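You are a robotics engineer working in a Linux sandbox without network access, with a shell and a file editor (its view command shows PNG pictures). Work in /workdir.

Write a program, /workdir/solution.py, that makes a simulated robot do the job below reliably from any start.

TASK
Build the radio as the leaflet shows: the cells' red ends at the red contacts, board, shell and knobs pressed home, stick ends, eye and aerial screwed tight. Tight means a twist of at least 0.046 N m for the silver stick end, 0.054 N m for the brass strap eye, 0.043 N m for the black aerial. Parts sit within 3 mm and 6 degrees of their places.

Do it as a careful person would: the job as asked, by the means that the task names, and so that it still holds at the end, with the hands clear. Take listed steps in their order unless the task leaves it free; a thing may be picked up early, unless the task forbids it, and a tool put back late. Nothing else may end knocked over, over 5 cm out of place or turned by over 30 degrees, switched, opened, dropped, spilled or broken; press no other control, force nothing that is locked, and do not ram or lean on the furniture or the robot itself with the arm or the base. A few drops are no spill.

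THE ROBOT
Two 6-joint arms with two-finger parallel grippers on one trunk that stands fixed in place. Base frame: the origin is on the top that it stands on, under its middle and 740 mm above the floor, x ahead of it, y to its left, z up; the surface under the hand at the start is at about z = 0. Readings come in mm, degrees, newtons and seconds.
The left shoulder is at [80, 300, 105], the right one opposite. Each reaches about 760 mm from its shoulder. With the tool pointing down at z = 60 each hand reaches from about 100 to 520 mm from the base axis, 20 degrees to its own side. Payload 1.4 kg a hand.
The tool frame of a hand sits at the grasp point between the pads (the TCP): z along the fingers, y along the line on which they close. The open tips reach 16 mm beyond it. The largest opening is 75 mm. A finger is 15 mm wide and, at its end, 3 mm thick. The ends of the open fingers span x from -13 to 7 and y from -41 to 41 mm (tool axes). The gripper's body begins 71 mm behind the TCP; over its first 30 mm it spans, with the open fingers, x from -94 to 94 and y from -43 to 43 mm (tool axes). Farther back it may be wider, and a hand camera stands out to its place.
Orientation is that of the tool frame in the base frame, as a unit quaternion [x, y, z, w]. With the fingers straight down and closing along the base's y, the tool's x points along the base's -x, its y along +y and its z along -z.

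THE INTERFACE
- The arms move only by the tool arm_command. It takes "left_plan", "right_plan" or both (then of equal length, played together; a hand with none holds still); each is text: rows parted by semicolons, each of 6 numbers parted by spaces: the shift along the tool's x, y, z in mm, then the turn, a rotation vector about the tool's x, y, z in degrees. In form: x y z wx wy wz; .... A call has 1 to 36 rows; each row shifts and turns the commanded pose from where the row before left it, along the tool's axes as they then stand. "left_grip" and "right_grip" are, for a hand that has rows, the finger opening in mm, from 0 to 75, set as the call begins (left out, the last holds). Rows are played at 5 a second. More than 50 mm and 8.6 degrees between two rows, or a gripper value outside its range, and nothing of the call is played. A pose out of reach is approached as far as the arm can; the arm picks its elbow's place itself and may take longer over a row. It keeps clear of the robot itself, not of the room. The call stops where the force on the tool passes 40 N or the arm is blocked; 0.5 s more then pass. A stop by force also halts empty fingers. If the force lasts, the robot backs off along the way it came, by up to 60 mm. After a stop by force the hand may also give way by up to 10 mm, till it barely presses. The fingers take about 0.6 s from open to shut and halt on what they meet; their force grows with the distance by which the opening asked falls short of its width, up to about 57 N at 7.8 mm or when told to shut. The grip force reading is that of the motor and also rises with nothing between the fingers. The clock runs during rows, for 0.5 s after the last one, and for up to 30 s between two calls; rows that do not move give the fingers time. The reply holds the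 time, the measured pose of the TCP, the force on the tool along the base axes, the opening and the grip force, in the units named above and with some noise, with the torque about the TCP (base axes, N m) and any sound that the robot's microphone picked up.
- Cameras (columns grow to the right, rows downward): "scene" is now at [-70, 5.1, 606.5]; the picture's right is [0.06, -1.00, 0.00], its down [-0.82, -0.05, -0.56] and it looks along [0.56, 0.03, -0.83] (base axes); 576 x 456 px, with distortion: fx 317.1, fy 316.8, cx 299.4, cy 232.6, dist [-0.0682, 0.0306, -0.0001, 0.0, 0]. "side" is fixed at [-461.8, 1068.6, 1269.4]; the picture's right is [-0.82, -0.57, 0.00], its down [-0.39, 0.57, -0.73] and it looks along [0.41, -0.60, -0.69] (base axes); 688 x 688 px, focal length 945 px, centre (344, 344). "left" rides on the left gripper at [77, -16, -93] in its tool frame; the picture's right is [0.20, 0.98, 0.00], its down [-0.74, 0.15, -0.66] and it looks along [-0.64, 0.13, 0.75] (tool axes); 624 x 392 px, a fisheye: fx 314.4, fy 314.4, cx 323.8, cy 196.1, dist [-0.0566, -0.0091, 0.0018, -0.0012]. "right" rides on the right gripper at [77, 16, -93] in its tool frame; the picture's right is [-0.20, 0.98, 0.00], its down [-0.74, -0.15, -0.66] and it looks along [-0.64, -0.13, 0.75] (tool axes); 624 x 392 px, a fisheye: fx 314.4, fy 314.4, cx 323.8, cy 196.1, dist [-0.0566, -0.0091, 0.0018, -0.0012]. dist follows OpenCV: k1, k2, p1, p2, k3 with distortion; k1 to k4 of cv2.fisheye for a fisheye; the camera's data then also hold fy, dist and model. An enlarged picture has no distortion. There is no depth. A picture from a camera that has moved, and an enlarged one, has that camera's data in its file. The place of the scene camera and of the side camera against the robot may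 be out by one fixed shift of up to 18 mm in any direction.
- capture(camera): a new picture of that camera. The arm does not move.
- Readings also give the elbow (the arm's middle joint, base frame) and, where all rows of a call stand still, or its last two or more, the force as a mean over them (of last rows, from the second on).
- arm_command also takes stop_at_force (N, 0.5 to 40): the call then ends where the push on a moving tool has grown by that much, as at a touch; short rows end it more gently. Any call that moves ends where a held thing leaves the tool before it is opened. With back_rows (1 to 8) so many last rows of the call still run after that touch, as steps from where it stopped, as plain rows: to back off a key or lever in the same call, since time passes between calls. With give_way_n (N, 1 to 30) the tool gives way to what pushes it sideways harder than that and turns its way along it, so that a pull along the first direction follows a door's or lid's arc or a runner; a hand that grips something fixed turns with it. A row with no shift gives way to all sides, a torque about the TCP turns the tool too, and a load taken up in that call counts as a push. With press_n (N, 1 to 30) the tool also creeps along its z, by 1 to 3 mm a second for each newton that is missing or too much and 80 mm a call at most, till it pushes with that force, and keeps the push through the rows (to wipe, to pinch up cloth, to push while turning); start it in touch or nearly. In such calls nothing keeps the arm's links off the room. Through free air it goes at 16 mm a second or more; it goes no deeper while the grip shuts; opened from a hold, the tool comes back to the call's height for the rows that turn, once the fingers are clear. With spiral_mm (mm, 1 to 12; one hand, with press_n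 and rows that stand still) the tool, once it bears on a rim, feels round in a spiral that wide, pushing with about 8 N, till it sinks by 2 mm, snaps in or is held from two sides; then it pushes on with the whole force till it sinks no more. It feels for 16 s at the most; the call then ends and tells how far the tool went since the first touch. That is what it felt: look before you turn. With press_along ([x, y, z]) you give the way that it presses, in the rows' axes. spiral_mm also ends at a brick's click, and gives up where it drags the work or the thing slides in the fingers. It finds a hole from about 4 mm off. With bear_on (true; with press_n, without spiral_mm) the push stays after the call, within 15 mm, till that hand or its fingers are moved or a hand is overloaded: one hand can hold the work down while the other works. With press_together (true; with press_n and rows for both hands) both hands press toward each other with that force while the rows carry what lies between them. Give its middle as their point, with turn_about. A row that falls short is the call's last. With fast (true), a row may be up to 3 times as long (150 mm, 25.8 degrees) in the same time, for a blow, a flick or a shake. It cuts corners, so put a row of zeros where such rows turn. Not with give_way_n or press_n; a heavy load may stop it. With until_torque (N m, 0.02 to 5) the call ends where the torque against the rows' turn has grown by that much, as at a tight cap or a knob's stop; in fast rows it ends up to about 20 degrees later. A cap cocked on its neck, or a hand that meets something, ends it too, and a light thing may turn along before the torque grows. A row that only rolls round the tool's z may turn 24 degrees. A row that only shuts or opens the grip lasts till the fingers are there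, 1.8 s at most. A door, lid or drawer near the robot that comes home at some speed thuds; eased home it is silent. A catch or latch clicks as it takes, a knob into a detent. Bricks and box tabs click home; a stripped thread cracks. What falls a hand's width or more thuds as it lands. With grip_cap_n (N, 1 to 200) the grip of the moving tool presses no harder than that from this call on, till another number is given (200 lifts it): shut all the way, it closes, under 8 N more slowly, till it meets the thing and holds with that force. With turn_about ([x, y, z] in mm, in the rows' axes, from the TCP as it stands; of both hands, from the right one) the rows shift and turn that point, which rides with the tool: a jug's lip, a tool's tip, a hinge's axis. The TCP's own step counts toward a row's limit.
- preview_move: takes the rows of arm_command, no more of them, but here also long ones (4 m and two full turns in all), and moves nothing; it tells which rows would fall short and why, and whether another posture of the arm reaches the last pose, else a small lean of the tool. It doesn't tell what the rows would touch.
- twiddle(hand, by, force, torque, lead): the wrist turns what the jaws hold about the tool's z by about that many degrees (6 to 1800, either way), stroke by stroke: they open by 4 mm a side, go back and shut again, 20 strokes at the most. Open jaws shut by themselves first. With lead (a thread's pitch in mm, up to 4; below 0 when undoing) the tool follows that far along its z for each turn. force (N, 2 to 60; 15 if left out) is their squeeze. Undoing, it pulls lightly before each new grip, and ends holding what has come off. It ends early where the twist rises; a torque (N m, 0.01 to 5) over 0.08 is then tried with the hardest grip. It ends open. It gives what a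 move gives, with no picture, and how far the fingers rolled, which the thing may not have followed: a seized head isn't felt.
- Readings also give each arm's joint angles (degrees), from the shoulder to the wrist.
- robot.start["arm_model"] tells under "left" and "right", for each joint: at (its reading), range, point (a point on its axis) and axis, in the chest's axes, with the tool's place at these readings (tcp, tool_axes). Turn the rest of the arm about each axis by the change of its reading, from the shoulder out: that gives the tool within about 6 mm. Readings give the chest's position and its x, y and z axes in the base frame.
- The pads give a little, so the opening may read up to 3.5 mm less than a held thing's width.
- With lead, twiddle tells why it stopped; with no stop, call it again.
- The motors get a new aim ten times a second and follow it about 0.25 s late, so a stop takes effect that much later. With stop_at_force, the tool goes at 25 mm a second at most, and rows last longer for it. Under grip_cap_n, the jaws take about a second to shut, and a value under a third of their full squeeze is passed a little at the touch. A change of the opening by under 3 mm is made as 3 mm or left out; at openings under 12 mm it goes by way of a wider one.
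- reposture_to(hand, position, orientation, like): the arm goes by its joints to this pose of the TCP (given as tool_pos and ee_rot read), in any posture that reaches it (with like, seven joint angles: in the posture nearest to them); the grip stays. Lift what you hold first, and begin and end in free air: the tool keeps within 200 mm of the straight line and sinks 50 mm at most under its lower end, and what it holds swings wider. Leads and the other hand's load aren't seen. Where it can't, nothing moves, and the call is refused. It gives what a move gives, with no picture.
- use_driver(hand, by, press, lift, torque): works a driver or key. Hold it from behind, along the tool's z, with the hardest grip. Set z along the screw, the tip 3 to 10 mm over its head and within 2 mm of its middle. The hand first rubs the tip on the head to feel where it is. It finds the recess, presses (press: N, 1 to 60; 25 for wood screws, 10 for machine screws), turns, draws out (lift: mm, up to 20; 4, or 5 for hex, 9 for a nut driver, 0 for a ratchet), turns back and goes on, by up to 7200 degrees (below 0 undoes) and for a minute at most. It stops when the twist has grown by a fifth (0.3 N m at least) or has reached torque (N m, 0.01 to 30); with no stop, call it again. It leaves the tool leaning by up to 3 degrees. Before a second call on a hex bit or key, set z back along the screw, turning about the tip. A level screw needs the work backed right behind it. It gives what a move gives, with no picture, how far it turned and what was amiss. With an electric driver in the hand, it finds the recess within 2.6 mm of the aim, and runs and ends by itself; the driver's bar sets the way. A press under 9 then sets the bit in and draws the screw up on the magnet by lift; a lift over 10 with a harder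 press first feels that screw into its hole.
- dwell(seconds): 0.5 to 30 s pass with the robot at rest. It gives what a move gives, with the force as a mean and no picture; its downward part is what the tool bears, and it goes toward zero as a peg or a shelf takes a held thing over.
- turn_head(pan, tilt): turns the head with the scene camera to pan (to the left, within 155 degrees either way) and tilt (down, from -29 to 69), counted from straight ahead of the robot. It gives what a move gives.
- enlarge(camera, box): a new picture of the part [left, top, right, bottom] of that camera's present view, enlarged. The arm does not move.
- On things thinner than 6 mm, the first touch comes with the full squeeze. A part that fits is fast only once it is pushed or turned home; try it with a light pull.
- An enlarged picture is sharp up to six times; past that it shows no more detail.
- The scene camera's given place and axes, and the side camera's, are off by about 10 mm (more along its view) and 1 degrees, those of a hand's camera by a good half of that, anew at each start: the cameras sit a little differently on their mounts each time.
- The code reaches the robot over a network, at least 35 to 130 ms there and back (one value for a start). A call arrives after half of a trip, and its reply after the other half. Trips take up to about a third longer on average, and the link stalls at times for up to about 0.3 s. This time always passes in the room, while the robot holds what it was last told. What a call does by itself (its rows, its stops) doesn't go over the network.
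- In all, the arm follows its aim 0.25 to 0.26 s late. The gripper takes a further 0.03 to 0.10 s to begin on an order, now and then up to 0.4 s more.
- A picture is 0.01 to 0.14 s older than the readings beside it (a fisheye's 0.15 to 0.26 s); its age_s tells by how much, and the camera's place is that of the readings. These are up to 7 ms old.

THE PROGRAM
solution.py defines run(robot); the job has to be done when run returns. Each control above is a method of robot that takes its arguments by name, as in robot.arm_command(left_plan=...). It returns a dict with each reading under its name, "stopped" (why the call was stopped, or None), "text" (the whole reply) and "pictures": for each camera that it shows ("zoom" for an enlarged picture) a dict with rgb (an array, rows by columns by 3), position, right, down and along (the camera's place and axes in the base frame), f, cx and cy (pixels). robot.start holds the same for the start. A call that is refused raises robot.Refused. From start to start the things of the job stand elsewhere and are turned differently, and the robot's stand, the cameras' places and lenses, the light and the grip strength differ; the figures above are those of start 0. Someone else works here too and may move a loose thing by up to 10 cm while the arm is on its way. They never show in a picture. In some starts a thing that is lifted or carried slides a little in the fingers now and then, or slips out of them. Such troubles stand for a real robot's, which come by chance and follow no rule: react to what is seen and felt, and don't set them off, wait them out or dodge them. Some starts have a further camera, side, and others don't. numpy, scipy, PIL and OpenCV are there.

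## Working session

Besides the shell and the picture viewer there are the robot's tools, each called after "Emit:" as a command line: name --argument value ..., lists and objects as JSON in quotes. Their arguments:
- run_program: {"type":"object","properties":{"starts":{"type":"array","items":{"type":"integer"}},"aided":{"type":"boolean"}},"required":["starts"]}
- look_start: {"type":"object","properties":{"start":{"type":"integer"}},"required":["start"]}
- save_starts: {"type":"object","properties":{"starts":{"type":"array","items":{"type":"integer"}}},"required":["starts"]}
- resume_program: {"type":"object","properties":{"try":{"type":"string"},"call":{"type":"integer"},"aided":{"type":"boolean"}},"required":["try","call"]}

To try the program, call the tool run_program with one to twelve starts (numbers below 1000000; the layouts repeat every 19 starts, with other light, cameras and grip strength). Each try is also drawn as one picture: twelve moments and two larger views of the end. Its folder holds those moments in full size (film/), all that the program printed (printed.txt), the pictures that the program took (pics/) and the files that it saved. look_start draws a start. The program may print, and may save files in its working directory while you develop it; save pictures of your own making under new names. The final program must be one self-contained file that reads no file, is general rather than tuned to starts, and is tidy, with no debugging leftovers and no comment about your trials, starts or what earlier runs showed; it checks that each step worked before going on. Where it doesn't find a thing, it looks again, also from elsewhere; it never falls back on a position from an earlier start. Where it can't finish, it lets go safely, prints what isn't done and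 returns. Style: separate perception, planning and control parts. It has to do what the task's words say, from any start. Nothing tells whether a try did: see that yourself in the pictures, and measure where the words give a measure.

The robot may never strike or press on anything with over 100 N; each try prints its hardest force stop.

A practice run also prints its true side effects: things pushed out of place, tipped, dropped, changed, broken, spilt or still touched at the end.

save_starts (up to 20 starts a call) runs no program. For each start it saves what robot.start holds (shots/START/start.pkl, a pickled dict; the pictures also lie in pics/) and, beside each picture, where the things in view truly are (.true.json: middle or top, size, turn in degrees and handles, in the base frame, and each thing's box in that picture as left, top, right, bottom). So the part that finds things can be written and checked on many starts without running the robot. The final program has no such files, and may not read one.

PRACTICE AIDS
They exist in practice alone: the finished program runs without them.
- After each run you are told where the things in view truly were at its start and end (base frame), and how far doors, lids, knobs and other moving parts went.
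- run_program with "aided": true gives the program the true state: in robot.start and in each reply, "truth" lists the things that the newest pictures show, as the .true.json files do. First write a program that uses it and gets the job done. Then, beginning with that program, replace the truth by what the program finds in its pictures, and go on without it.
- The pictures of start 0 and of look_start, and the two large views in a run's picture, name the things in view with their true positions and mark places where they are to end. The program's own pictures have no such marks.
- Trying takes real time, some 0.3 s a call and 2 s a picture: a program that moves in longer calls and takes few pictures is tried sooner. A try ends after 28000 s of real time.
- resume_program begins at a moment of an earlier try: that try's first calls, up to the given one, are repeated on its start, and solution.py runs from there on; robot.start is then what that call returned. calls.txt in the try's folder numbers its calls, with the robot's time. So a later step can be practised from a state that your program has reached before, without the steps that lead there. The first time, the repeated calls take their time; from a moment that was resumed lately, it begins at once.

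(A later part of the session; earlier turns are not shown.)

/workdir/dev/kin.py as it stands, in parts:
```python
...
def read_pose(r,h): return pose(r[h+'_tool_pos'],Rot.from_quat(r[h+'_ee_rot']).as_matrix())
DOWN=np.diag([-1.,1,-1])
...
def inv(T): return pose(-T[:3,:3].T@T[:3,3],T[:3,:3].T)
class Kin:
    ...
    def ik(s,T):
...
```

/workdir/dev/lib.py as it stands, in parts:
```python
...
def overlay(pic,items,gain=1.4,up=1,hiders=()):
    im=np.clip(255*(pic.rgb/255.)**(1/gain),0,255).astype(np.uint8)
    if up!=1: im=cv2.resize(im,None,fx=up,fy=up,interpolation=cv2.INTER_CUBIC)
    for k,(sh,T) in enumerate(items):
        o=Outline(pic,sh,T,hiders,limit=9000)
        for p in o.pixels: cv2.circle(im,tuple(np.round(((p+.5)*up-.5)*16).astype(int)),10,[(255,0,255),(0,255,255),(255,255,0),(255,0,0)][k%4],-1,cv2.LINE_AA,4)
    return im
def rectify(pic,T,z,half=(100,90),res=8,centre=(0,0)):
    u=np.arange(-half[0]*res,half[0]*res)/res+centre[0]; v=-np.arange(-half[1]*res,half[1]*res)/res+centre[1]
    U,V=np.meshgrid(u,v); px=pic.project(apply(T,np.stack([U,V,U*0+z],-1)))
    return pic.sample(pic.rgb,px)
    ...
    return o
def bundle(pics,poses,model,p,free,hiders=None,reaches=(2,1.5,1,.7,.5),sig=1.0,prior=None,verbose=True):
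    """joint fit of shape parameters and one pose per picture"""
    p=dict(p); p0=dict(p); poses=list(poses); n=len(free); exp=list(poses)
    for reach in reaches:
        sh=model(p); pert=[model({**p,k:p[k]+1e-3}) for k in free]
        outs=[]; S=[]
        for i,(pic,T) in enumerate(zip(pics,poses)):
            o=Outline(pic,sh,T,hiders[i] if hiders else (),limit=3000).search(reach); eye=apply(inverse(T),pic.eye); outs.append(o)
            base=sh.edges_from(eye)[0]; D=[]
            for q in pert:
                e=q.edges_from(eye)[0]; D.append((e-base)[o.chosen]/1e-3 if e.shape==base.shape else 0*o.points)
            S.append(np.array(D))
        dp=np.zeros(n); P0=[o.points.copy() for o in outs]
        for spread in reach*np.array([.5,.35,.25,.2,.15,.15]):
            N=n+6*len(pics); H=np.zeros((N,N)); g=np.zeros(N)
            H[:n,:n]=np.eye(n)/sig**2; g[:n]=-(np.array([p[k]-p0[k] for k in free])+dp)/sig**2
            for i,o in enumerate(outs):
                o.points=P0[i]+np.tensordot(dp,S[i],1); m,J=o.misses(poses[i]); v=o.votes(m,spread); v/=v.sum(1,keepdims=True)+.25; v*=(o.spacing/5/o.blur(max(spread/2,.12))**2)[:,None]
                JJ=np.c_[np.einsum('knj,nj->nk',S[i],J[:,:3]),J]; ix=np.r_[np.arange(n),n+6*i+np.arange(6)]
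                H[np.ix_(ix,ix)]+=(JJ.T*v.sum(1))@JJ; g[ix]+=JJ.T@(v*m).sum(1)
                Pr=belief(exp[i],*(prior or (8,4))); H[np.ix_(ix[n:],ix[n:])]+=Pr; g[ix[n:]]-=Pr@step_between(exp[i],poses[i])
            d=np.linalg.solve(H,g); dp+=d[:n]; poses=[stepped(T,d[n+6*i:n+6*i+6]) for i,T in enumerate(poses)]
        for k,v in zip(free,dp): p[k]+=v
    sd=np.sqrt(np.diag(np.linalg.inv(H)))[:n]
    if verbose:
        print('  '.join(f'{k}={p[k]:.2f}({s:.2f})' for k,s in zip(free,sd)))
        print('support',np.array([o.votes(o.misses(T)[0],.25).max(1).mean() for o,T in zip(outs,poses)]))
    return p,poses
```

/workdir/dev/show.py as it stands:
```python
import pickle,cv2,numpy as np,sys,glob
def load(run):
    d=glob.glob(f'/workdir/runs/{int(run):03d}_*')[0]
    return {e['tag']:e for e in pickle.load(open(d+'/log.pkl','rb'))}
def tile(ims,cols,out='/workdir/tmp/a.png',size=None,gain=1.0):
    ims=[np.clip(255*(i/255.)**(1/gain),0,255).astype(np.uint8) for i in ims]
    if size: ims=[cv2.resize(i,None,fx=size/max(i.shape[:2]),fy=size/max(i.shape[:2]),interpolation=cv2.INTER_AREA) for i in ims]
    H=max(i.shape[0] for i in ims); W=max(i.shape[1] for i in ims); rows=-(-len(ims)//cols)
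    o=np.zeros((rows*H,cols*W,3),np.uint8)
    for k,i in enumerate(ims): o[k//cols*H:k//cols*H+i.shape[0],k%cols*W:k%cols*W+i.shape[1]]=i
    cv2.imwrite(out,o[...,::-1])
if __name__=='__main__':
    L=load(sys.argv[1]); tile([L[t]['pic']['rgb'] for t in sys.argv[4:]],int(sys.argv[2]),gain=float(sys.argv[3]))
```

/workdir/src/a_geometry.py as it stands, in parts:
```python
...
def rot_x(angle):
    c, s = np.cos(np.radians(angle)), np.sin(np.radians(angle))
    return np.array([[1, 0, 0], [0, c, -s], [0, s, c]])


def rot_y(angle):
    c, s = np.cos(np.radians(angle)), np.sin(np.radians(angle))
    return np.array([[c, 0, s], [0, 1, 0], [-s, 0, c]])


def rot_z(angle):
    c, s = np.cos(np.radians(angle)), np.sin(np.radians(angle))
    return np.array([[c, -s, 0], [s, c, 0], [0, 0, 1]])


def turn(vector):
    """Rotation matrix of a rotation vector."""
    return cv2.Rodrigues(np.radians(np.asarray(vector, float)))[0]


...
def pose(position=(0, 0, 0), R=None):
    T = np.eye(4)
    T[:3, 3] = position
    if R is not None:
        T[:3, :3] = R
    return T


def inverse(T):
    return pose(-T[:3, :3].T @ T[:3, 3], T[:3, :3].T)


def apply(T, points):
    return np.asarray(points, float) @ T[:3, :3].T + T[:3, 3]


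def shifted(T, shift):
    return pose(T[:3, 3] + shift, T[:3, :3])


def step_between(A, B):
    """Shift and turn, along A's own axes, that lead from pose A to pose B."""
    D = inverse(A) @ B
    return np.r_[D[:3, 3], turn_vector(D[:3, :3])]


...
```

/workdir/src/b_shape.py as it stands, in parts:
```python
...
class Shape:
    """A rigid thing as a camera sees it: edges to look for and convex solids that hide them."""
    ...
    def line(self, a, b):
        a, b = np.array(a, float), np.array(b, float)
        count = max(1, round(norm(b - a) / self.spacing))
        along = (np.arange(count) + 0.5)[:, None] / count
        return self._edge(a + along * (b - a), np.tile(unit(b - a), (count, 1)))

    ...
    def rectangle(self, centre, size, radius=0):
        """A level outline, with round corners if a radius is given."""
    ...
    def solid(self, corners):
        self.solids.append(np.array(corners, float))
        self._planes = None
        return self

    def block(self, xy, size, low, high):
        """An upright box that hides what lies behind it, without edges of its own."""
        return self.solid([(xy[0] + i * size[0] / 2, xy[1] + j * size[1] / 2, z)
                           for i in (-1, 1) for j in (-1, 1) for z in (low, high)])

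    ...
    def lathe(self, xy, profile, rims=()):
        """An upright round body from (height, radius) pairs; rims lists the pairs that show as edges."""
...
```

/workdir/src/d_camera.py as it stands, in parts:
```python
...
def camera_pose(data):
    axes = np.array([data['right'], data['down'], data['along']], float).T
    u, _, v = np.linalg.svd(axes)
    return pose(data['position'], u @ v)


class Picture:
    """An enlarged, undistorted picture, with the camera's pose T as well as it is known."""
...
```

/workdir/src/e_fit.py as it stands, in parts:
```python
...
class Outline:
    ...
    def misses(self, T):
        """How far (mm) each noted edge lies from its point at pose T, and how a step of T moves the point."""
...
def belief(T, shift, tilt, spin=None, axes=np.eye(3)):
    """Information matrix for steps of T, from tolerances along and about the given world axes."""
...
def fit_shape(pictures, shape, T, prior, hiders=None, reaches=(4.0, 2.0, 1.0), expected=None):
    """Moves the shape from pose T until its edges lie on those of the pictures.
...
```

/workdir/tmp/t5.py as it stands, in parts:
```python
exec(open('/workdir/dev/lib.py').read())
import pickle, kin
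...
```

View /workdir/tmp/a.png

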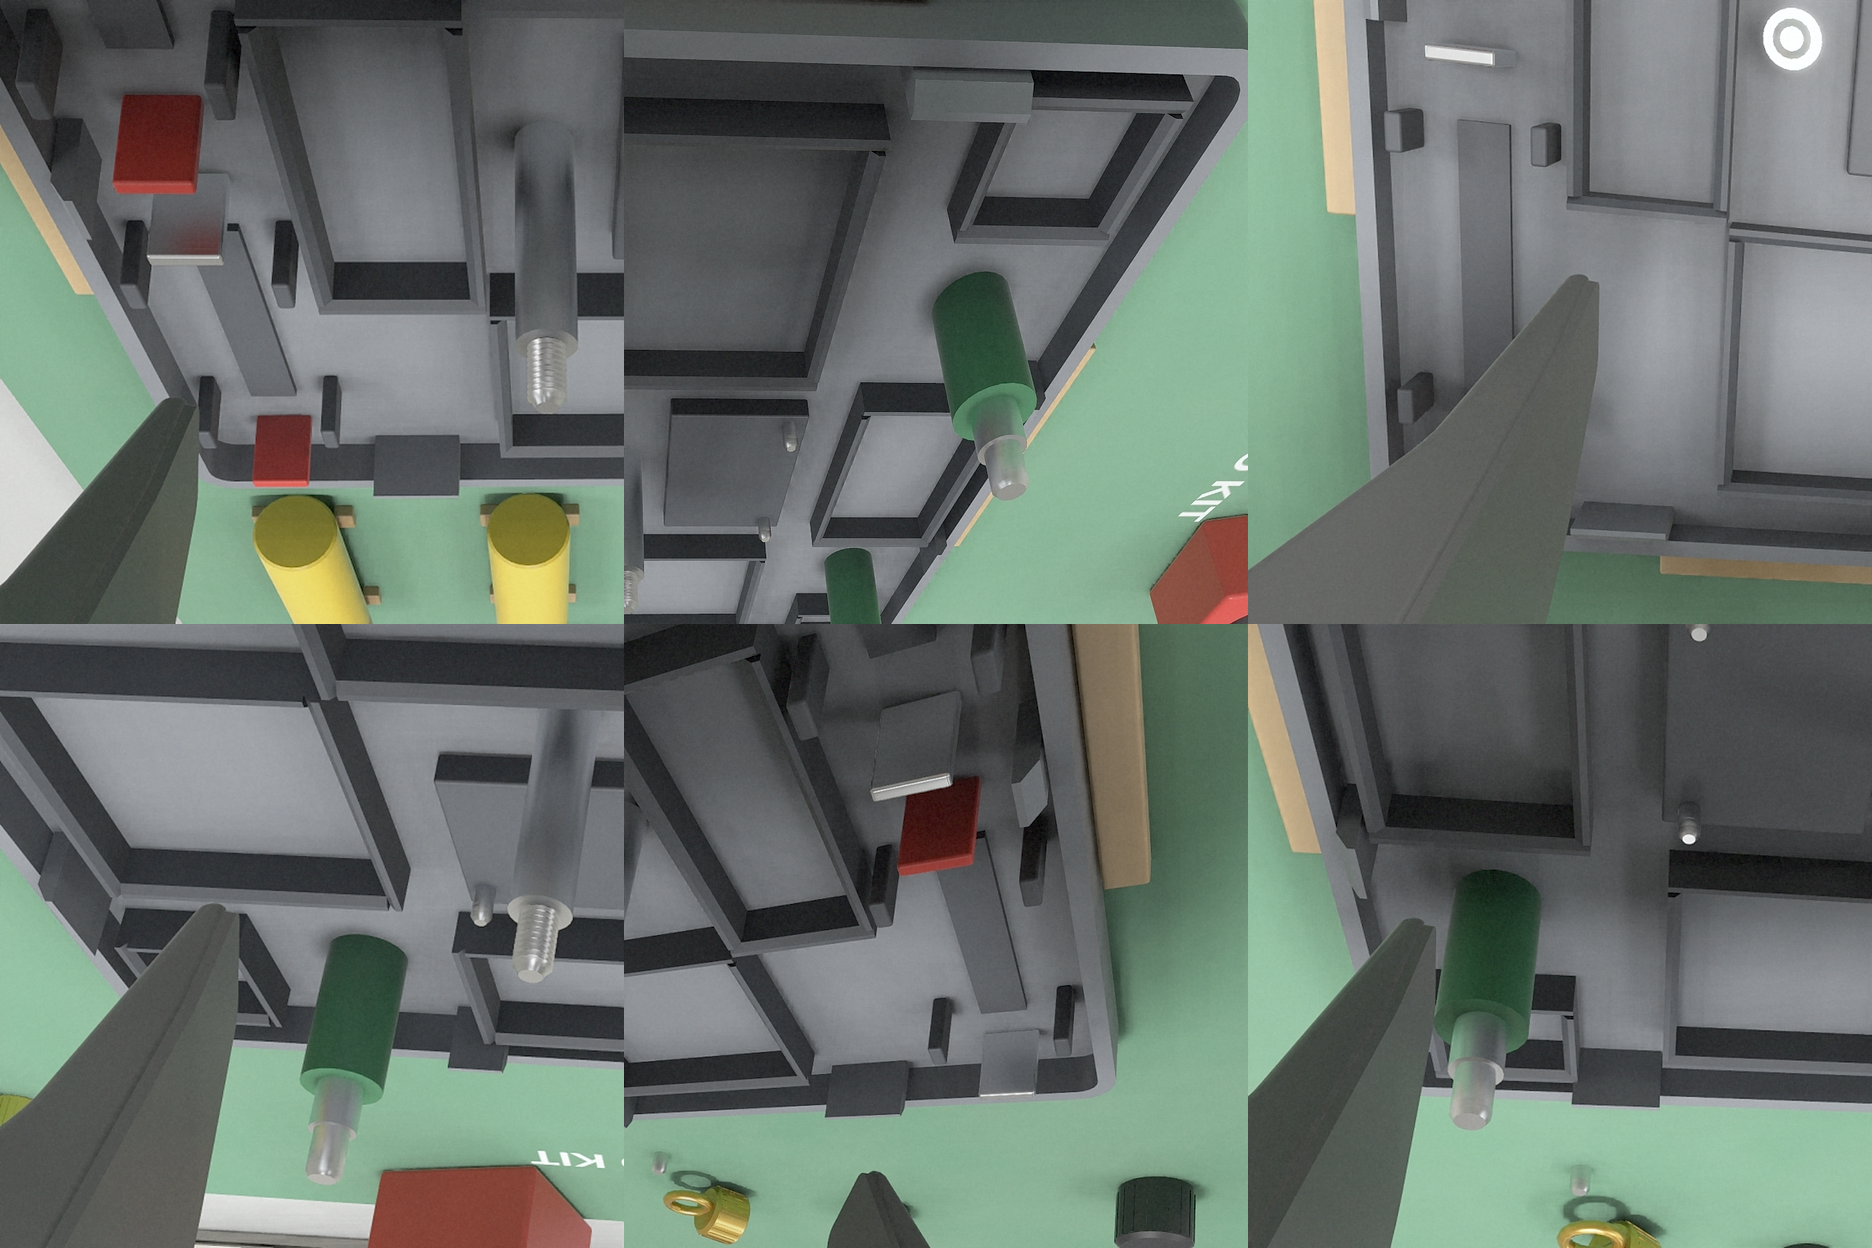

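```bash
cd /workdir; python3 - <<'EOF'
s=open('dev/lib.py').read()
s=s.replace("def bundle(pics,poses,model,p,free,hiders=None,","def bundle(pics,poses,model,p,free,hiders=None,group=None,")
s=s.replace("exp=list(poses)\n","exp=list(poses); group=group or list(range(len(pics)))\n")
s=s.replace("for i,(pic,T) in enumerate(zip(pics,poses)):\n            o=Outline","for i,pic in enumerate(pics):\n            T=poses[group[i]]; o=Outline")
s=s.replace("N=n+6*len(pics)","N=n+6*len(poses)")
s=s.replace("o.points=P0[i]+np.tensordot(dp,S[i],1); m,J=o.misses(poses[i])","Si=S[i]; o.points=P0[i]+np.tensordot(dp,Si,1); i=group[i]; m,J=o.misses(poses[i])")
s=s.replace("np.einsum('knj,nj->nk',S[i],","np.einsum('knj,nj->nk',Si,")
s=s.replace("for o,T in zip(outs,poses)]))","for o,T in zip(outs,[poses[g] for g in group])]))")
open('dev/lib.py','w').write(s)
EOF
cat > tmp/t6.py <<'EOF'
exec(open('/workdir/dev/lib.py').read())
import pickle
L=load(8)
def pocket(s,xy,size,p):
    a=np.array(size)+p['c']; w=p['pw']; lo=p['fl']; hi=p['gh']; lip=hi-p['cd']
    s.rectangle(np.r_[xy,lo],a).rectangle(np.r_[xy,lip],a).rectangle(np.r_[xy,lo],a+2*w).rectangle(np.r_[xy,hi],a+2*w)
    for k in range(4):
        b=a/2 if k%2==0 else a[::-1]/2
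        s.solid(np.array([(b[0]+d,j*(b[1]+w),z) for d,z in((0,0),(0,lip),(w-.3,hi),(w,hi),(w,0)) for j in(-1,1)])@rot_z(90*k).T+np.r_[xy,0])
def model(p):
    s=Shape(1.5); h=p['h']; w=p['w']; fl=p['fl']
    s.rectangle([0,0,h],(180,156),p['r']).rectangle([0,0,h],(180-2*w,156-2*w),p['r']-w).rectangle([0,0,p['bot']],(180,156),p['r'])
    s.block((0,0),(175,151),0,fl)
    for k in(-1,1):
        s.block((k*(90-w/2),0),(w,146),0,h); s.block((0,k*(78-w/2)),(170,w),0,h)
        s.box((k*p['jx'],0),(p['jw'],p['jl']),0,p['jh']); s.box((0,k*p['jy']),(p['jl2'],p['jw']),0,p['jh'])
        s.lathe((k*p['px'],p['py']),[(fl,p['pr']),(p['ph'],p['pr']),(p['ph'],p['pr2']),(p['ph2'],p['pr2']),(p['ph2'],p['pr3']),(p['pt']-1.2,p['pr3']),(p['pt'],p['pr4'])],(0,1,3,6))
        pocket(s,(k*p['gx'],p['gy']),(42,42),p)
        pocket(s,(k*p['sx'],p['sy']),(16,20),p)
        s.lathe((k*p['bx'],p['by']),[(p['bh'],p['br']),(p['bt']-1,p['br']),(p['bt'],p['br2'])],(2,))
        s.box((k*p['cx'],p['cyy']),(p['cl'],p['cw']),fl,p['chh'])
        for j in(-1,1):
            s.box((k*p['cx']+j*p['kx'],p['cyy']),(p['kw'],p['kl']),fl,p['kh'])
            for i in(-1,1): s.box((k*p['cx']+j*p['qx'],p['cyy']+i*p['qy']),(p['qw'],p['ql']),fl,p['qh'])
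    pocket(s,(0,p['my']),(44,26),p)
    pocket(s,(0,p['dy']),(54,20),p)
    s.box((0,p['ay']),(p['aw'],p['al']),fl,p['bh'])
    s.lathe((0,p['cy']),[(fl,p['cr']),(p['ch'],p['cr']),(p['ch'],p['cr2']),(p['ct']-1.5,p['cr2']),(p['ct'],p['cr3'])],(1,4))
    return s
p=dict(h=12,r=7.5,w=3,fl=2.4,bot=0,jx=93.8,jy=81.8,jw=6,jl=60,jl2=70,jh=5.2,px=44,py=55.001,pr=6.7,ph=30,pr2=3.8,ph2=38,pr3=2.9,pt=47,pr4=2.2,gx=54,gy=4,c=1,pw=2,gh=10.5,cd=2,sx=73,sy=56,
 bx=17,by=25,bh=8.4,br=1.4,bt=15,br2=.9,cx=42,cyy=-60,cl=48.1,cw=8.1,chh=5,kx=34.4,kw=2,kl=10.4,kh=17,qx=22,qy=10.8,qw=5.01,ql=2.4,qh=15,my=55,dy=-33,ay=14,aw=40,al=29.5,cy=-11,cr=4,ch=36.5,cr2=2.45,ct=46,cr3=1.5)
TJ=pose([310,190,8],rot_z(-90))
def search(sh,pic):
    best=None
    for d in [(0,0,0)]+list(itertools.product((-5,5),(-5,5),(-4,4))):
        T0=shifted(TJ,np.array(d))
        f=fit_shape([pic],sh,T0,belief(T0,8,3),reaches=(8,4,2,1))
        if best is None or f.support>best.support: best=f
    return best
if __name__=='__main__':
  sh=model(p); poses=[]; pics=[]; group=[]
  for i in range(6):
    pic=Picture(L[f'C{i}']['pic']); b=search(sh,pic); print(i,step_between(TJ,b.T),b.support); poses.append(b.T)
    for t in [f'C{i}']+[f'C{i}_{j}' for j in range(4)]:
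        if t in L: pics.append(Picture(L[t]['pic'],pic.T)); group.append(i)
  p,poses=bundle(pics,poses,model,p,[k for k in p if k!='h'],group=group,reaches=(1.2,1,1,.7,.7,.6),sig=1)
  pickle.dump((p,poses),open('tmp/back2.pkl','wb'))
  sh=model(p); tile([overlay(pics[i],[(sh,poses[group[i]])]) for i in (6,17,29)],3)
EOF
time python3 tmp/t6.py
```

```text
0 [-1.03  3.52  6.91 -1.77  0.12 -1.91] 0.5656868095075053
1 [-1.15  4.88  6.46 -0.48 -1.87 -1.7 ] 0.5970403782501122
2 [-3.25  1.26  8.33 -3.35 -0.21 -1.33] 0.66316406775628
3 [ 1.22 -1.94  3.26 -0.75 -0.2  -2.17] 0.5806793428946037
4 [ 4.34 -2.46  2.73 -2.34  0.41 -1.81] 0.6561612864623575
5 [ 5.74  1.47  7.52 -2.46 -0.39 -1.55] 0.6113589117160617
r=7.29(0.08)  w=3.07(0.01)  fl=4.06(0.01)  bot=-0.01(0.06)  jx=93.90(0.02)  jy=81.83(0.02)  jw=6.14(0.02)  jl=59.90(0.12)  jl2=69.83(0.08)  jh=4.82(0.03)  px=43.98(0.01)  py=54.96(0.02)  pr=6.93(0.01)  ph=30.02(0.04)  pr2=3.98(0.02)  ph2=38.32(0.05)  pr3=3.00(0.03)  pt=47.05(0.05)  pr4=2.27(0.04)  gx=53.98(0.01)  gy=4.01(0.01)  c=0.87(0.01)  pw=2.30(0.01)  gh=12.03(0.01)  cd=1.22(0.01)  sx=72.98(0.01)  sy=55.94(0.02)  bx=16.99(0.03)  by=24.96(0.03)  bh=8.85(0.03)  br=1.59(0.04)  bt=15.01(0.05)  br2=0.88(0.03)  cx=41.99(0.01)  cyy=-59.95(0.01)  cl=48.09(0.05)  cw=8.10(0.02)  chh=5.46(0.03)  kx=34.33(0.01)  kw=2.08(0.03)  kl=9.76(0.03)  kh=17.76(0.03)  qx=21.99(0.01)  qy=10.75(0.01)  qw=5.76(0.03)  ql=2.33(0.02)  qh=15.30(0.03)  my=54.94(0.01)  dy=-32.97(0.01)  ay=13.99(0.02)  aw=39.87(0.04)  al=29.84(0.03)  cy=-10.97(0.02)  cr=3.98(0.01)  ch=36.08(0.05)  cr2=2.49(0.03)  ct=45.08(0.06)  cr3=1.47(0.04)
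support [0.69 0.83 0.76 0.86 0.84 0.78 0.83 0.89 0.9  0.84 0.74 0.73 0.9  0.91 0.86 0.75 0.83 0.81 0.88 0.87 0.77 0.86 0.88 0.86 0.84 0.55 0.79 0.73 0.76 0.76]
real	0m45.539s
user	1m12.510s
sys	0m1.208s
```

```bash
cd /workdir; cat > tmp/t7.py <<'EOF'
__name__='x'
exec(open('/workdir/tmp/t6.py').read())
p,_=pickle.load(open('tmp/back2.pkl','rb')); sh=model(p); out={}
for t in L:
    if '_' in t: continue
    pic=Picture(L[t]['pic']); best=None
    for d in [(0,0,5),(4,4,5),(-4,-4,5),(4,-4,5),(-4,4,5)]:
        T0=shifted(TJ,np.array(d)); f=fit_shape([pic],sh,T0,belief(T0,15,5),reaches=(8,4,2,1,.7))
        if best is None or f.support>best.support: best=f
        if best.support>.66: break
    out[t]=best; print(t,step_between(TJ,best.T),round(best.support,2),np.sqrt(np.diag(np.linalg.inv(best.information))), L[t]['read']['left_joint angles'] if t[0]=='H' else '')
pickle.dump({t:(f.T,f.support) for t,f in out.items()},open('tmp/w8.pkl','wb'))
EOF
time python3 tmp/t7.py
```

```text
C0 [-0.92  3.45  6.67 -2.28 -1.1  -1.87] 0.7 [0.02 0.02 0.05 0.05 0.05 0.02] 
C1 [-1.21  4.85  5.66 -0.48 -1.39 -1.71] 0.78 [0.04 0.02 0.04 0.04 0.03 0.02] 
C2 [-3.28  1.14  8.14 -3.29 -0.15 -1.32] 0.74 [0.02 0.02 0.05 0.06 0.05 0.02] 
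C3 [ 1.15 -2.37  2.29 -1.54 -0.2  -2.2 ] 0.77 [0.02 0.05 0.04 0.03 0.03 0.02] 
C4 [ 4.03 -2.43  1.13 -2.62  0.38 -1.81] 0.78 [0.03 0.03 0.04 0.04 0.03 0.02] 
C5 [ 5.89  1.42  6.81 -2.7  -0.96 -1.52] 0.74 [0.02 0.02 0.04 0.05 0.04 0.02] 
H0+ [ 0.25 -0.13  9.06 -1.79 -1.3  -2.03] 0.77 [0.02 0.01 0.05 0.06 0.05 0.02] [19.5, 22.5, 0.0, 79.8, 77.8, 90.3, -0.4]
H0- [-0.42 -0.04  8.85 -1.81 -1.22 -1.89] 0.78 [0.02 0.01 0.05 0.06 0.05 0.02] [19.4, 22.6, 0.0, 79.4, 78.1, 90.2, -0.4]
H1+ [ 0.24 -0.14  9.11 -1.73 -1.24 -1.96] 0.78 [0.02 0.01 0.05 0.06 0.05 0.02] [19.5, 22.6, 0.0, 79.7, 77.8, 90.0, -0.6]
H1- [ 0.06 -0.27  8.41 -1.76 -1.18 -2.03] 0.77 [0.02 0.02 0.05 0.06 0.05 0.02] [19.8, 22.1, 0.0, 80.2, 77.5, 90.0, -0.6]
H2+ [ 0.16 -0.27  9.18 -1.75 -1.19 -2.04] 0.77 [0.02 0.01 0.05 0.06 0.05 0.02] [19.8, 22.6, 0.0, 79.9, 77.7, 90.0, -0.4]
H2- [-0.6  -0.1   8.83 -1.76 -1.16 -1.88] 0.78 [0.02 0.02 0.05 0.06 0.05 0.02] [19.5, 22.5, 0.0, 80.2, 77.4, 90.0, -0.5]
H3+ [-0.63  0.06  8.79 -1.73 -1.15 -1.89] 0.78 [0.02 0.02 0.05 0.05 0.05 0.02] [19.5, 22.2, 0.0, 80.7, 77.3, 90.0, -0.5]
H3- [-0.86  0.31  9.22 -1.72 -1.19 -1.81] 0.79 [0.02 0.01 0.05 0.06 0.05 0.02] [19.3, 22.6, 0.0, 80.4, 77.1, 89.9, -0.5]
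H4+ [ 0.33 -0.59  9.05 -1.76 -1.24 -2.02] 0.78 [0.02 0.02 0.05 0.06 0.05 0.02] [19.6, 22.5, 0.0, 80.3, 77.3, 90.4, -0.5]
H4- [-1.02 -0.16  8.92 -1.73 -1.1  -1.89] 0.79 [0.02 0.01 0.05 0.06 0.05 0.02] [19.4, 22.6, 0.0, 79.7, 77.6, 89.8, -0.5]
H5+ [-1.02  0.06  8.92 -1.77 -1.21 -1.87] 0.78 [0.02 0.01 0.05 0.06 0.05 0.02] [19.4, 22.6, 0.0, 79.8, 77.6, 89.9, -0.4]
H5- [-0.6  -0.01  8.95 -1.76 -1.21 -1.84] 0.78 [0.02 0.01 0.05 0.06 0.05 0.02] [19.5, 22.5, 0.0, 80.0, 77.7, 89.9, -1.0]
W0 [-0.41 -0.91  4.02 -2.7   0.64 -1.38] 0.76 [0.1  0.03 0.07 0.05 0.05 0.03] 
W1 [-4.81  4.93  9.53 -2.51 -0.51 -1.62] 0.67 [0.03 0.06 0.08 0.05 0.05 0.03] 
W2 [ 5.76 -2.16  7.1  -1.64 -1.59 -1.67] 0.68 [0.03 0.05 0.07 0.05 0.05 0.03] 
W3 [ 0.28  0.13  5.42 -2.29 -0.81 -1.77] 0.71 [0.03 0.04 0.1  0.09 0.08 0.03] 
W4 [ 5.98  4.57  8.6  -1.06  0.87 -1.72] 0.51 [0.03 0.02 0.08 0.08 0.07 0.02] 
W5 [ 3.2   1.59  5.06 -1.54 -0.45 -2.06] 0.73 [0.04 0.04 0.08 0.05 0.05 0.02] 
W6 [ 8.98  2.91 -0.14  0.3  -0.6  -1.6 ] 0.54 [0.03 0.07 0.1  0.07 0.07 0.04] 
W7 [ 8.03  5.58  5.41 -0.88  0.81 -1.67] 0.55 [0.04 0.05 0.12 0.11 0.11 0.04] 
W8 [ 9.89  4.15  7.44 -1.96 -0.14 -1.53] 0.52 [0.03 0.05 0.11 0.08 0.07 0.03] 
W9 [ 2.6   1.81  5.03 -2.28 -0.54 -1.78] 0.71 [0.06 0.05 0.08 0.05 0.05 0.03] 
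W10 [ 4.08  2.96  6.99 -1.54 -1.22 -1.98] 0.7 [0.04 0.02 0.08 0.07 0.06 0.03] 
W11 [ 1.92 -5.41  4.64 -1.84 -0.71 -2.26] 0.65 [0.14 0.1  0.17 0.12 0.1  0.06] 
W12 [ 4.32 -1.17  3.84 -2.31 -0.26 -1.86] 0.76 [0.04 0.05 0.06 0.04 0.04 0.02] 
W13 [ 1.34 -1.45  1.03 -1.3   0.85 -2.14] 0.75 [0.03 0.06 0.07 0.05 0.05 0.03] 
W14 [ 3.78 -0.59  4.85 -1.51 -0.56 -2.09] 0.77 [0.03 0.03 0.07 0.05 0.05 0.02] 
W15 [-3.97  2.62  7.6  -2.6  -0.18 -2.  ] 0.66 [0.03 0.04 0.1  0.09 0.09 0.03] 
W16 [ 2.65  1.99  8.11 -1.67 -1.27 -1.77] 0.67 [0.03 0.03 0.08 0.09 0.07 0.03] 
W17 [ 2.01 -1.    4.45 -1.9  -0.   -2.04] 0.73 [0.05 0.02 0.08 0.08 0.06 0.03] 
W18 [ 0.66 -1.37  1.84 -2.65  0.07 -1.95] 0.67 [0.05 0.04 0.12 0.11 0.09 0.04] 
W19 [ 3.81  2.38  8.71 -1.57 -1.26 -1.78] 0.71 [0.03 0.03 0.08 0.07 0.06 0.02] 
W20 [-1.05 -0.37  3.14 -2.48  0.55 -1.8 ] 0.77 [0.05 0.07 0.07 0.04 0.04 0.03] 
W21 [-0.01 -1.59  8.46 -1.56 -1.35 -2.1 ] 0.7 [0.05 0.02 0.08 0.08 0.06 0.03] 
W22 [-2.34  0.93  1.58 -2.58  0.68 -1.72] 0.7 [0.03 0.07 0.09 0.07 0.06 0.03] 
W23 [ 0.05  0.36  5.08 -1.88 -0.9  -2.13] 0.75 [0.03 0.02 0.06 0.06 0.05 0.02] 
real	0m9.338s
user	0m17.444s
sys	0m0.683s
```

```bash
cd /workdir; cat > tmp/t8.py <<'EOF'
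exec(open('/workdir/dev/lib.py').read())
import pickle, kin
from scipy.optimize import least_squares
L=load(8); P=pickle.load(open('tmp/w8.pkl','rb'))
TJ=pose([310,190,8],rot_z(-90)); h='left'; k=kin.Kin(h); D=[]
for t,(T,s) in P.items():
    if s<.6 or (t[0]=='H' and t!='H0+'): continue
    C=camera_pose(L[t]['pic']); Ct=TJ@inverse(T)@C; F=read=kin.read_pose(L[t]['read'],h); q=k.ik(F); M=inverse(F)@C
    D.append((t,q,Ct,M))
M=D[0][3].copy(); M[:3,3]=np.mean([d[3][:3,3] for d in D],0); print(M, np.array([step_between(M,d[3]) for d in D]).std(0))
def frames(q):
    R=rot_z(k.sg*q[0]); p=k.base+R@k.sh; ax=[(k.base,Z*k.sg),(p,R@Y)]
    p=p+R@rot_y(q[1])@[0,0,k.l1]; ax.append((p,R@Y))
    p=p+R@rot_y(q[1]+q[2]-k.bend)@[0,0,k.l2]; ax.append((p,R@Y))
    R=R@rot_y(q[1]+q[2]+q[3]-180); p=p+R@[0,0,-k.l3]; ax.append((p,-k.sg*R@X))
    R=R@rot_x(-k.sg*(q[4]-90)); ax.append((p,-k.sg*R@Z)); R=R@rot_z(-k.sg*q[5])
    return ax,pose(p+R@k.tcp,R@DOWN)
def grav(q):
    ax,T=frames(q); ms=[(1,1.3,(ax[1][0]+ax[2][0])/2),(2,1.0,(ax[2][0]+ax[3][0])/2),(3,.5,ax[3][0]),(4,.4,ax[4][0]),(5,.7,apply(T,[-40,0,-100]))]
    return np.array([sum(a@np.cross(c-p,[0,0,-9.81e-3*m]) for j,m,c in ms if j>=i) for i,(p,a) in enumerate(ax)])
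def J(q):
    ax,T=frames(q); return np.array([np.r_[T[:3,:3].T@np.radians(np.cross(a,T[:3,3]-p)),T[:3,:3].T@a] for p,a in ax]).T,T
def run(name,feat,prior):
    A=[];b=[]
    for t,q,Ct,_ in D:
        Jq,T=J(q); e=step_between(T,Ct@inverse(M)); Rt=T[:3,:3].T
        base=np.block([[Rt,np.array([Rt@np.radians(np.cross(a,T[:3,3]-TJ[:3,3])) for a in np.eye(3)]).T],[np.zeros((3,3)),Rt]])
        A.append(np.c_[np.eye(6),base,Jq@feat(q)]); b.append(e)
    A=np.array(A); b=np.array(b); w=np.array([1,1,1,4,4,4.])/.4
    pr=np.r_[[5]*3,[1]*3,.01,.01,.01,.01,.01,.01,prior]
    Aw=(A*w[:,None]).reshape(-1,A.shape[2]); H=Aw.T@Aw+np.diag(1/pr**2); x=np.linalg.solve(H,Aw.T@(b*w).ravel()); r=b-A@x
    print(name,'rms',r.std(0),'\n  mount',x[:6],'rest',x[12:]); return r
I=np.eye(6)
run('offs',lambda q:I,[2]*6)
run('offs+grav',lambda q:np.c_[I,np.diag(grav(q))],[2]*6+[1]*6)
r=run('offs+grav+sign',lambda q:np.c_[I,np.diag(grav(q)),np.diag(np.tanh(grav(q)/.03))],[2]*6+[1]*6+[.5]*6)
run('offs+grav+gain',lambda q:np.c_[I,np.diag(grav(q)),np.diag((q-[20,20,80,80,90,0])/100)],[2]*6+[1]*6+[1]*6)
run('offs+grav+sin',lambda q:np.c_[I,np.diag(grav(q)),np.diag(np.sin(np.radians(q))),np.diag(np.cos(np.radians(q)))],[2]*6+[1]*18)
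for d,e in zip(D,r): print(d[0],d[1].round(),grav(d[1]),e)
EOF
time python3 tmp/t8.py
```

```text
[[  0.2   -0.74  -0.64  77.2 ]
 [  0.98   0.15   0.13 -16.14]
 [  0.    -0.66   0.75 -93.16]
 [  0.     0.     0.     1.  ]] [0.5  0.3  0.28 0.04 0.05 0.05]
offs rms [1.66 1.5  2.22 0.25 0.2  0.17] 
  mount [-2.85  1.26 -0.08 -0.27 -0.05 -0.65] rest [ 1.23 -1.78  3.26 -2.59  1.52  2.43]
offs+grav rms [1.5  1.5  1.03 0.3  0.21 0.17] 
  mount [-2.73  1.15  0.7  -0.23 -0.02 -0.64] rest [ 1.24 -2.54  9.32 -2.5   1.57  2.43  0.    0.11 -1.17  1.55  0.45  0.59]
offs+grav+sign rms [1.5  1.49 1.03 0.3  0.21 0.16] 
  mount [-2.72  1.15  0.71 -0.24 -0.02 -0.65] rest [ 1.24 -2.39  8.79 -2.5   1.57  2.44  0.    0.11 -1.18  1.48  0.44  0.06  0.   -0.15  0.55  0.02  0.    0.42]
offs+grav+gain rms [1.11 1.09 0.84 0.31 0.23 0.18] 
  mount [-2.79  0.95  0.88 -0.22 -0.01 -0.64] rest [ 1.11 -1.53  8.99 -2.66  1.53  2.43  0.   -0.06 -1.02  1.24 -0.05  0.58  1.12  0.85 -1.86 -1.82  0.06 -0.09]
offs+grav+sin rms [1.11 1.09 0.82 0.3  0.23 0.18] 
  mount [-2.78  0.97  0.81 -0.23 -0.02 -0.64] rest [ 1.78 -0.98  8.97 -3.52  1.57  2.44  0.   -0.09 -1.06  1.18 -0.31  0.61  0.27  0.72  0.06  0.59 -0.03 -0.09 -0.82 -0.56  1.15  1.47  0.08 -0.01]
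C0 [  25.   11.   98.   79.   86. -105.] [ 0.    6.65  5.01 -0.16  0.01 -0.  ] [ 0.1  -0.    0.07 -0.45  0.11 -0.22]
C1 [  5.  -8. 118.  65.  60. -95.] [0.   4.09 5.26 0.1  0.2  0.  ] [-1.08  1.13 -0.66 -0.36  0.04  0.19]
C2 [ 44.  23.  87.  84. 106. -50.] [ 0.    8.13  4.84 -0.32 -0.14 -0.  ] [-1.57 -0.48  0.45 -0.07 -0.13 -0.23]
C3 [ 24. -25. 132.  49.  93.   8.] [ 0.    2.14  5.67  0.48 -0.02 -0.  ] [-0.93 -0.63 -0.1  -0.39  0.14  0.21]
C4 [ 41.  -7. 119.  64. 121.  89.] [ 0.    4.18  5.23  0.09 -0.21 -0.  ] [-1.02 -0.81 -0.57 -0.4  -0.06 -0.  ]
C5 [ 24.  14.  95.  84. 101. 109.] [ 0.    6.91  4.92 -0.26 -0.06  0.  ] [-1.2   1.15  0.03  0.45  0.43 -0.09]
H0+ [20. 22. 80. 78. 90. -0.] [ 0.    8.38  5.17 -0.03 -0.    0.  ] [ 2.23  2.39  1.32  0.06 -0.23 -0.17]
W0 [ 50.  12.  92.  75. 129. 100.] [ 0.    7.01  5.22  0.02 -0.26 -0.  ] [ 0.45  0.08  0.24 -0.31 -0.21  0.27]
W1 [  33.   29.   71.   85.  101. -116.] [ 0.    9.14  5.1  -0.08 -0.11 -0.  ] [-1.26 -1.64  1.37 -0.04  0.22 -0.13]
W2 [ 12.  -8. 111.  79.  86.  -6.] [ 0.    3.94  5.1  -0.09  0.03 -0.  ] [ 1.48 -0.39 -1.41  0.07 -0.03 -0.03]
W3 [ 35.  10.  92.  82.  85. -17.] [ 0.    6.52  5.07 -0.12  0.03 -0.  ] [-0.66 -1.51  0.39 -0.03 -0.39  0.02]
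W5 [35.  1. 94. 78. 90. 52.] [ 0.    5.48  5.26  0.12  0.02 -0.  ] [ 1.29 -1.18  0.39  0.21  0.07 -0.04]
W9 [41. 12. 94. 78. 96. 58.] [ 0.    6.85  5.09 -0.1  -0.02  0.  ] [ 1.88 -1.43  0.69  0.12  0.01 -0.03]
W10 [24. 13. 93. 73. 83. 58.] [ 0.    7.12  5.19 -0.    0.08 -0.  ] [-0.27  0.86  0.77  0.24 -0.14 -0.05]
W11 [  7. -13. 119.  61.  93. -28.] [ 0.    3.52  5.46  0.26 -0.04  0.  ] [ 1.22  1.72 -0.86 -0.01  0.01 -0.12]
W12 [ 39.  -0. 106.  74. 103.  64.] [ 0.    5.16  5.17 -0.03 -0.08  0.  ] [ 0.57 -0.33 -0.34 -0.01  0.1   0.08]
W13 [ 38. -34. 128.  51. 104.  66.] [ 0.    1.08  5.82  0.7  -0.07 -0.01] [ 0.16 -2.16  0.05 -0.27 -0.21  0.27]
W14 [ 27.  -6. 101.  73.  91.  56.] [ 0.    4.47  5.38  0.25  0.01 -0.  ] [ 0.55 -0.49  0.22  0.04 -0.04 -0.02]
W15 [ 37.  15.  88.  75. 103. -83.] [ 0.    7.42  5.23  0.04 -0.13  0.  ] [ 0.22 -0.94  0.99 -0.11  0.29 -0.13]
W16 [16. 16. 84. 76. 85. 51.] [ 0.    7.53  5.24  0.06  0.06 -0.  ] [ 0.98  2.59  0.65  0.58 -0.49  0.26]
W17 [ 32.   0.  98.  69. 109.  83.] [ 0.    5.46  5.45  0.28 -0.12 -0.01] [-0.1   0.35  1.33 -0.26 -0.06  0.01]
W18 [ 42. -20. 124.  78. 105. -98.] [ 0.    2.27  5.16 -0.04 -0.15 -0.  ] [-1.36  0.59 -2.74  0.64 -0.   -0.13]
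W19 [16. 18. 77. 85. 89. 82.] [ 0.    7.74  5.13 -0.    0.03 -0.  ] [-0.75  3.28  0.92  0.5  -0.02  0.08]
W20 [ 60.   4.  94.  80. 111.  41.] [ 0.    5.79  5.19  0.01 -0.14  0.01] [ 0.95 -3.37 -0.12 -0.45  0.15  0.22]
W21 [ 10.  13.  93.  73.  87. -40.] [ 0.    7.05  5.21  0.02  0.01 -0.  ] [ 3.28  1.65  0.24 -0.06 -0.19 -0.23]
W22 [ 60. -14. 125.  69. 106. -44.] [ 0.    3.14  5.14 -0.02 -0.14  0.01] [-4.64 -0.22 -2.82  0.23  0.45  0.15]
W23 [ 24.  -7. 111.  72.  87. -76.] [ 0.    4.18  5.27  0.07 -0.    0.  ] [-0.56 -0.23 -0.49  0.04  0.19 -0.13]
real	0m0.999s
user	0m0.966s
sys	0m0.181s
```

```bash
cd /workdir; sed -i 's/pr=np.r_\[\[5\]\*3,\[1\]\*3,.01,.01,.01,.01,.01,.01,prior\]/pr=np.r_[[5]*3,[1]*3,20,20,20,1,1,.01,prior]/; s/x\[:6\],.rest.,x\[12:\]/x[:6],"base",x[6:12],"rest",x[12:]/' tmp/t8.py; python3 tmp/t8.py | head -24
```

```text
[[  0.2   -0.74  -0.64  77.2 ]
 [  0.98   0.15   0.13 -16.14]
 [  0.    -0.66   0.75 -93.16]
 [  0.     0.     0.     1.  ]] [0.5  0.3  0.28 0.04 0.05 0.05]
offs rms [0.61 0.45 0.31 0.14 0.11 0.12] 
  mount [-2.63  1.45  5.36 -0.18  0.06 -0.5 ] base [-9.37  0.6  -2.55  0.18 -0.33 -0.  ] rest [ 0.39 -0.02 -0.36 -0.77  1.33  1.8 ]
offs+grav rms [0.56 0.39 0.25 0.12 0.11 0.12] 
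  mount [-2.58  1.44  6.3  -0.15  0.06 -0.5 ] base [-8.71  0.29  0.32  0.14 -0.47 -0.  ] rest [ 0.39 -0.2   0.45 -1.08  1.32  1.81  0.    0.03 -0.08  0.6   0.42  0.26]
offs+grav+sign rms [0.55 0.36 0.25 0.12 0.1  0.11] 
  mount [-2.57  1.43  6.29 -0.15  0.07 -0.5 ] base [-8.81  0.44  0.06  0.16 -0.45 -0.  ] rest [ 0.39 -0.17  0.27 -1.04  1.31  1.82  0.    0.03 -0.06  0.35  0.11  0.02  0.   -0.01  0.02  0.07  0.04  0.18]
offs+grav+gain rms [0.54 0.38 0.26 0.12 0.1  0.1 ] 
  mount [-2.59  1.41  5.91 -0.15  0.06 -0.5 ] base [-8.42  0.16  1.13  0.15 -0.43 -0.  ] rest [ 0.38  0.24  0.88 -1.41  1.33  1.82  0.   -0.04 -0.07  0.7   0.15  0.2   0.09  0.79 -0.36 -0.01 -0.12 -0.08]
offs+grav+sin rms [0.51 0.36 0.24 0.11 0.1  0.09] 
  mount [-2.56  1.46  5.99 -0.15  0.06 -0.5 ] base [-8.53  0.21  1.08  0.15 -0.42 -0.  ] rest [ 1.05 -0.23  1.27 -3.15  1.41  1.81  0.   -0.04 -0.07  0.7   0.04  0.24 -0.31  0.48 -0.5   1.68 -0.08 -0.09 -0.6   0.35  0.32  0.63  0.13  0.03]
C0 [  25.   11.   98.   79.   86. -105.] [ 0.    6.65  5.01 -0.16  0.01 -0.  ] [ 0.66 -0.11  0.01 -0.13 -0.   -0.15]
C1 [  5.  -8. 118.  65.  60. -95.] [0.   4.09 5.26 0.1  0.2  0.  ] [-0.03 -0.22  0.52  0.07 -0.03  0.03]
C2 [ 44.  23.  87.  84. 106. -50.] [ 0.    8.13  4.84 -0.32 -0.14 -0.  ] [-1.12  0.16  0.27 -0.14 -0.1  -0.06]
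C3 [ 24. -25. 132.  49.  93.   8.] [ 0.    2.14  5.67  0.48 -0.02 -0.  ] [-0.07 -0.47  0.18 -0.13 -0.06  0.07]
C4 [ 41.  -7. 119.  64. 121.  89.] [ 0.    4.18  5.23  0.09 -0.21 -0.  ] [-0.64 -0.11  0.24 -0.05  0.04 -0.1 ]
C5 [ 24.  14.  95.  84. 101. 109.] [ 0.    6.91  4.92 -0.26 -0.06  0.  ] [-0.11 -0.19  0.06  0.26  0.13  0.01]
H0+ [20. 22. 80. 78. 90. -0.] [ 0.    8.38  5.17 -0.03 -0.    0.  ] [ 0.54  0.54  0.05 -0.02  0.14 -0.12]
W0 [ 50.  12.  92.  75. 129. 100.] [ 0.    7.01  5.22  0.02 -0.26 -0.  ] [ 0.48 -0.04 -0.31 -0.   -0.03  0.22]
W1 [  33.   29.   71.   85.  101. -116.] [ 0.    9.14  5.1  -0.08 -0.11 -0.  ] [-1.    0.34 -0.11  0.15 -0.01  0.04]
W2 [ 12.  -8. 111.  79.  86.  -6.] [ 0.    3.94  5.1  -0.09  0.03 -0.  ] [ 0.09 -0.58 -0.16 -0.05  0.1   0.03]
```

```bash
cd /workdir
python3 dev/show.py 6 3 2 F75 F45 F0
```

```text
(no output)
```

View /workdir/tmp/a.png

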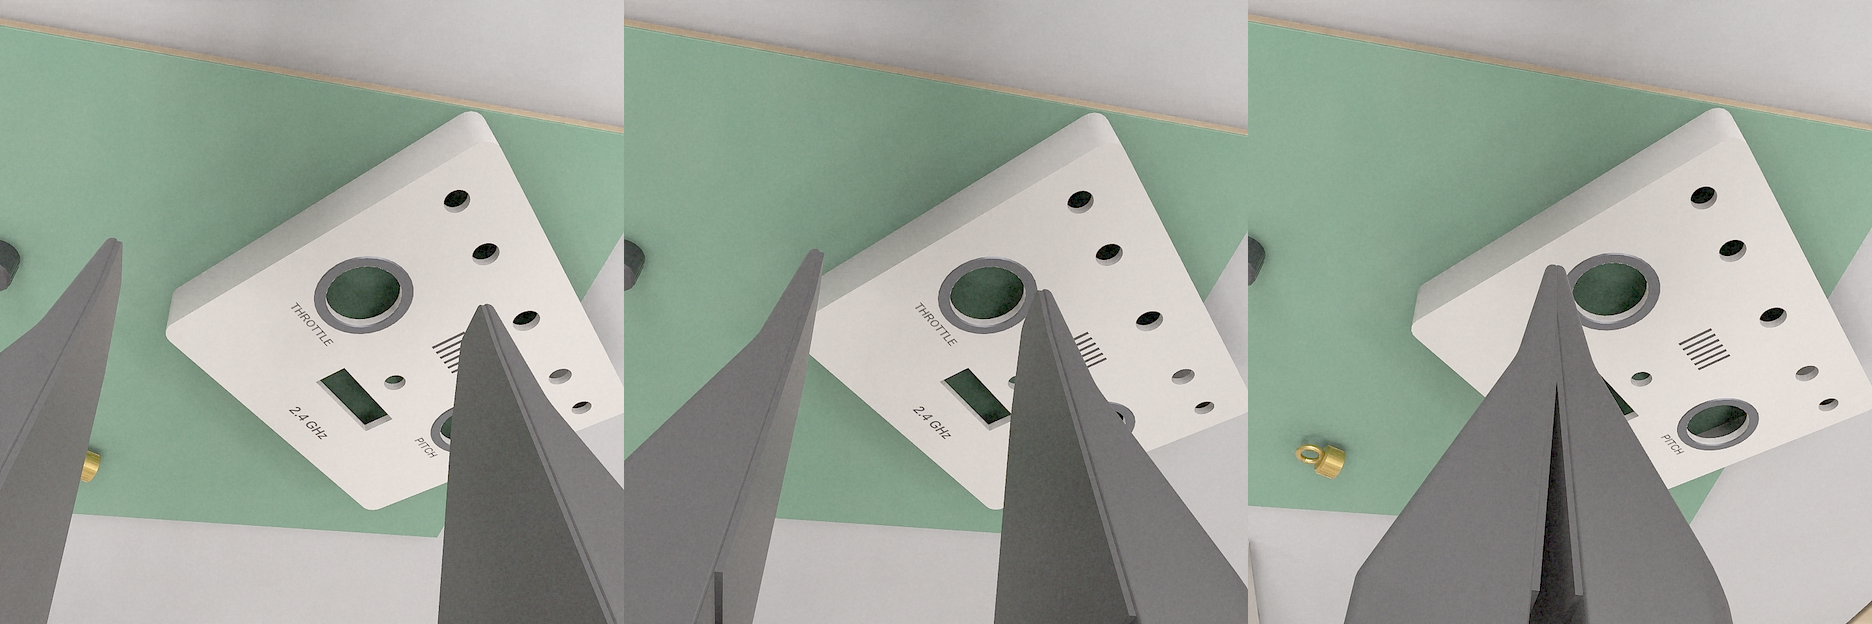

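```bash
cd /workdir; cat > tmp/t9.py <<'EOF'
exec(open('/workdir/dev/lib.py').read())
import pickle, kin
L6=load(6); L8=load(8); L5=load(5)
def mount(e,h): return inverse(kin.read_pose(e['read'],h))@camera_pose(e['pic'])
def finger(p,w):
    s=Shape(1.0)
    for k in(-1,1):
        m=lambda x,y,z: np.array([x,k*(y+w/2+p['y0']),z])
        fi=lambda z: m(p['xf']+p['xs']*(16-z)/66,p['toe']*(16-z)/66,z)
        fo=lambda z,y: m(p['xf']+p['xs']*(16-z)/66,y,z)
        zt=p['zt']
        A=fi(zt); B=fo(zt,p['yt']); K=fo(p['zk'],p['yk']); K2=fo(-40,p['y2']); C=m(p['xb'],0,p['zb']); D=m(p['xd'],p['toe']*46/66,-30)
        s.line(A,B); s.line(B,K); s.line(K,K2); s.line(A,C); s.line(C,D); s.line(fi(zt),fi(-40))
        s.solid([A,B,C,C+[0,k*2.5,0],K,fi(p['zk']),D,fi(-40)]); s.solid([K,K2,fi(-40),fi(p['zk']),D,C])
    return s
p=dict(y0=0,xf=6,xs=0,toe=3,zt=16,yt=3,zk=-7,yk=7,y2=20,xb=-4,zb=16,xd=-37)
M9=pose([-2.6,1.44,6.0],turn([-.15,.06,-.5]))@pose([77.2,-16.14,-93.16],mount(L8['H0+'],'left')[:3,:3])
if __name__=='__main__':
  ims=[]
  for t in ('C3_1','H0+'):
    pic=Picture(L8[t]['pic'],M9); ims.append(overlay(pic,[(finger(p,75),np.eye(4))]))
  pic=Picture(L6['F45']['pic'],mount(L6['F45'],'left')); ims.append(overlay(pic,[(finger(p,45),np.eye(4))]))
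  tile(ims,3); print([L6[t]['read']['left_width'] for t in ('F75','F45','F20','F0')])
EOF
python3 tmp/t9.py
```

```text
[74.7, 44.6, 19.8, 0.0]
```

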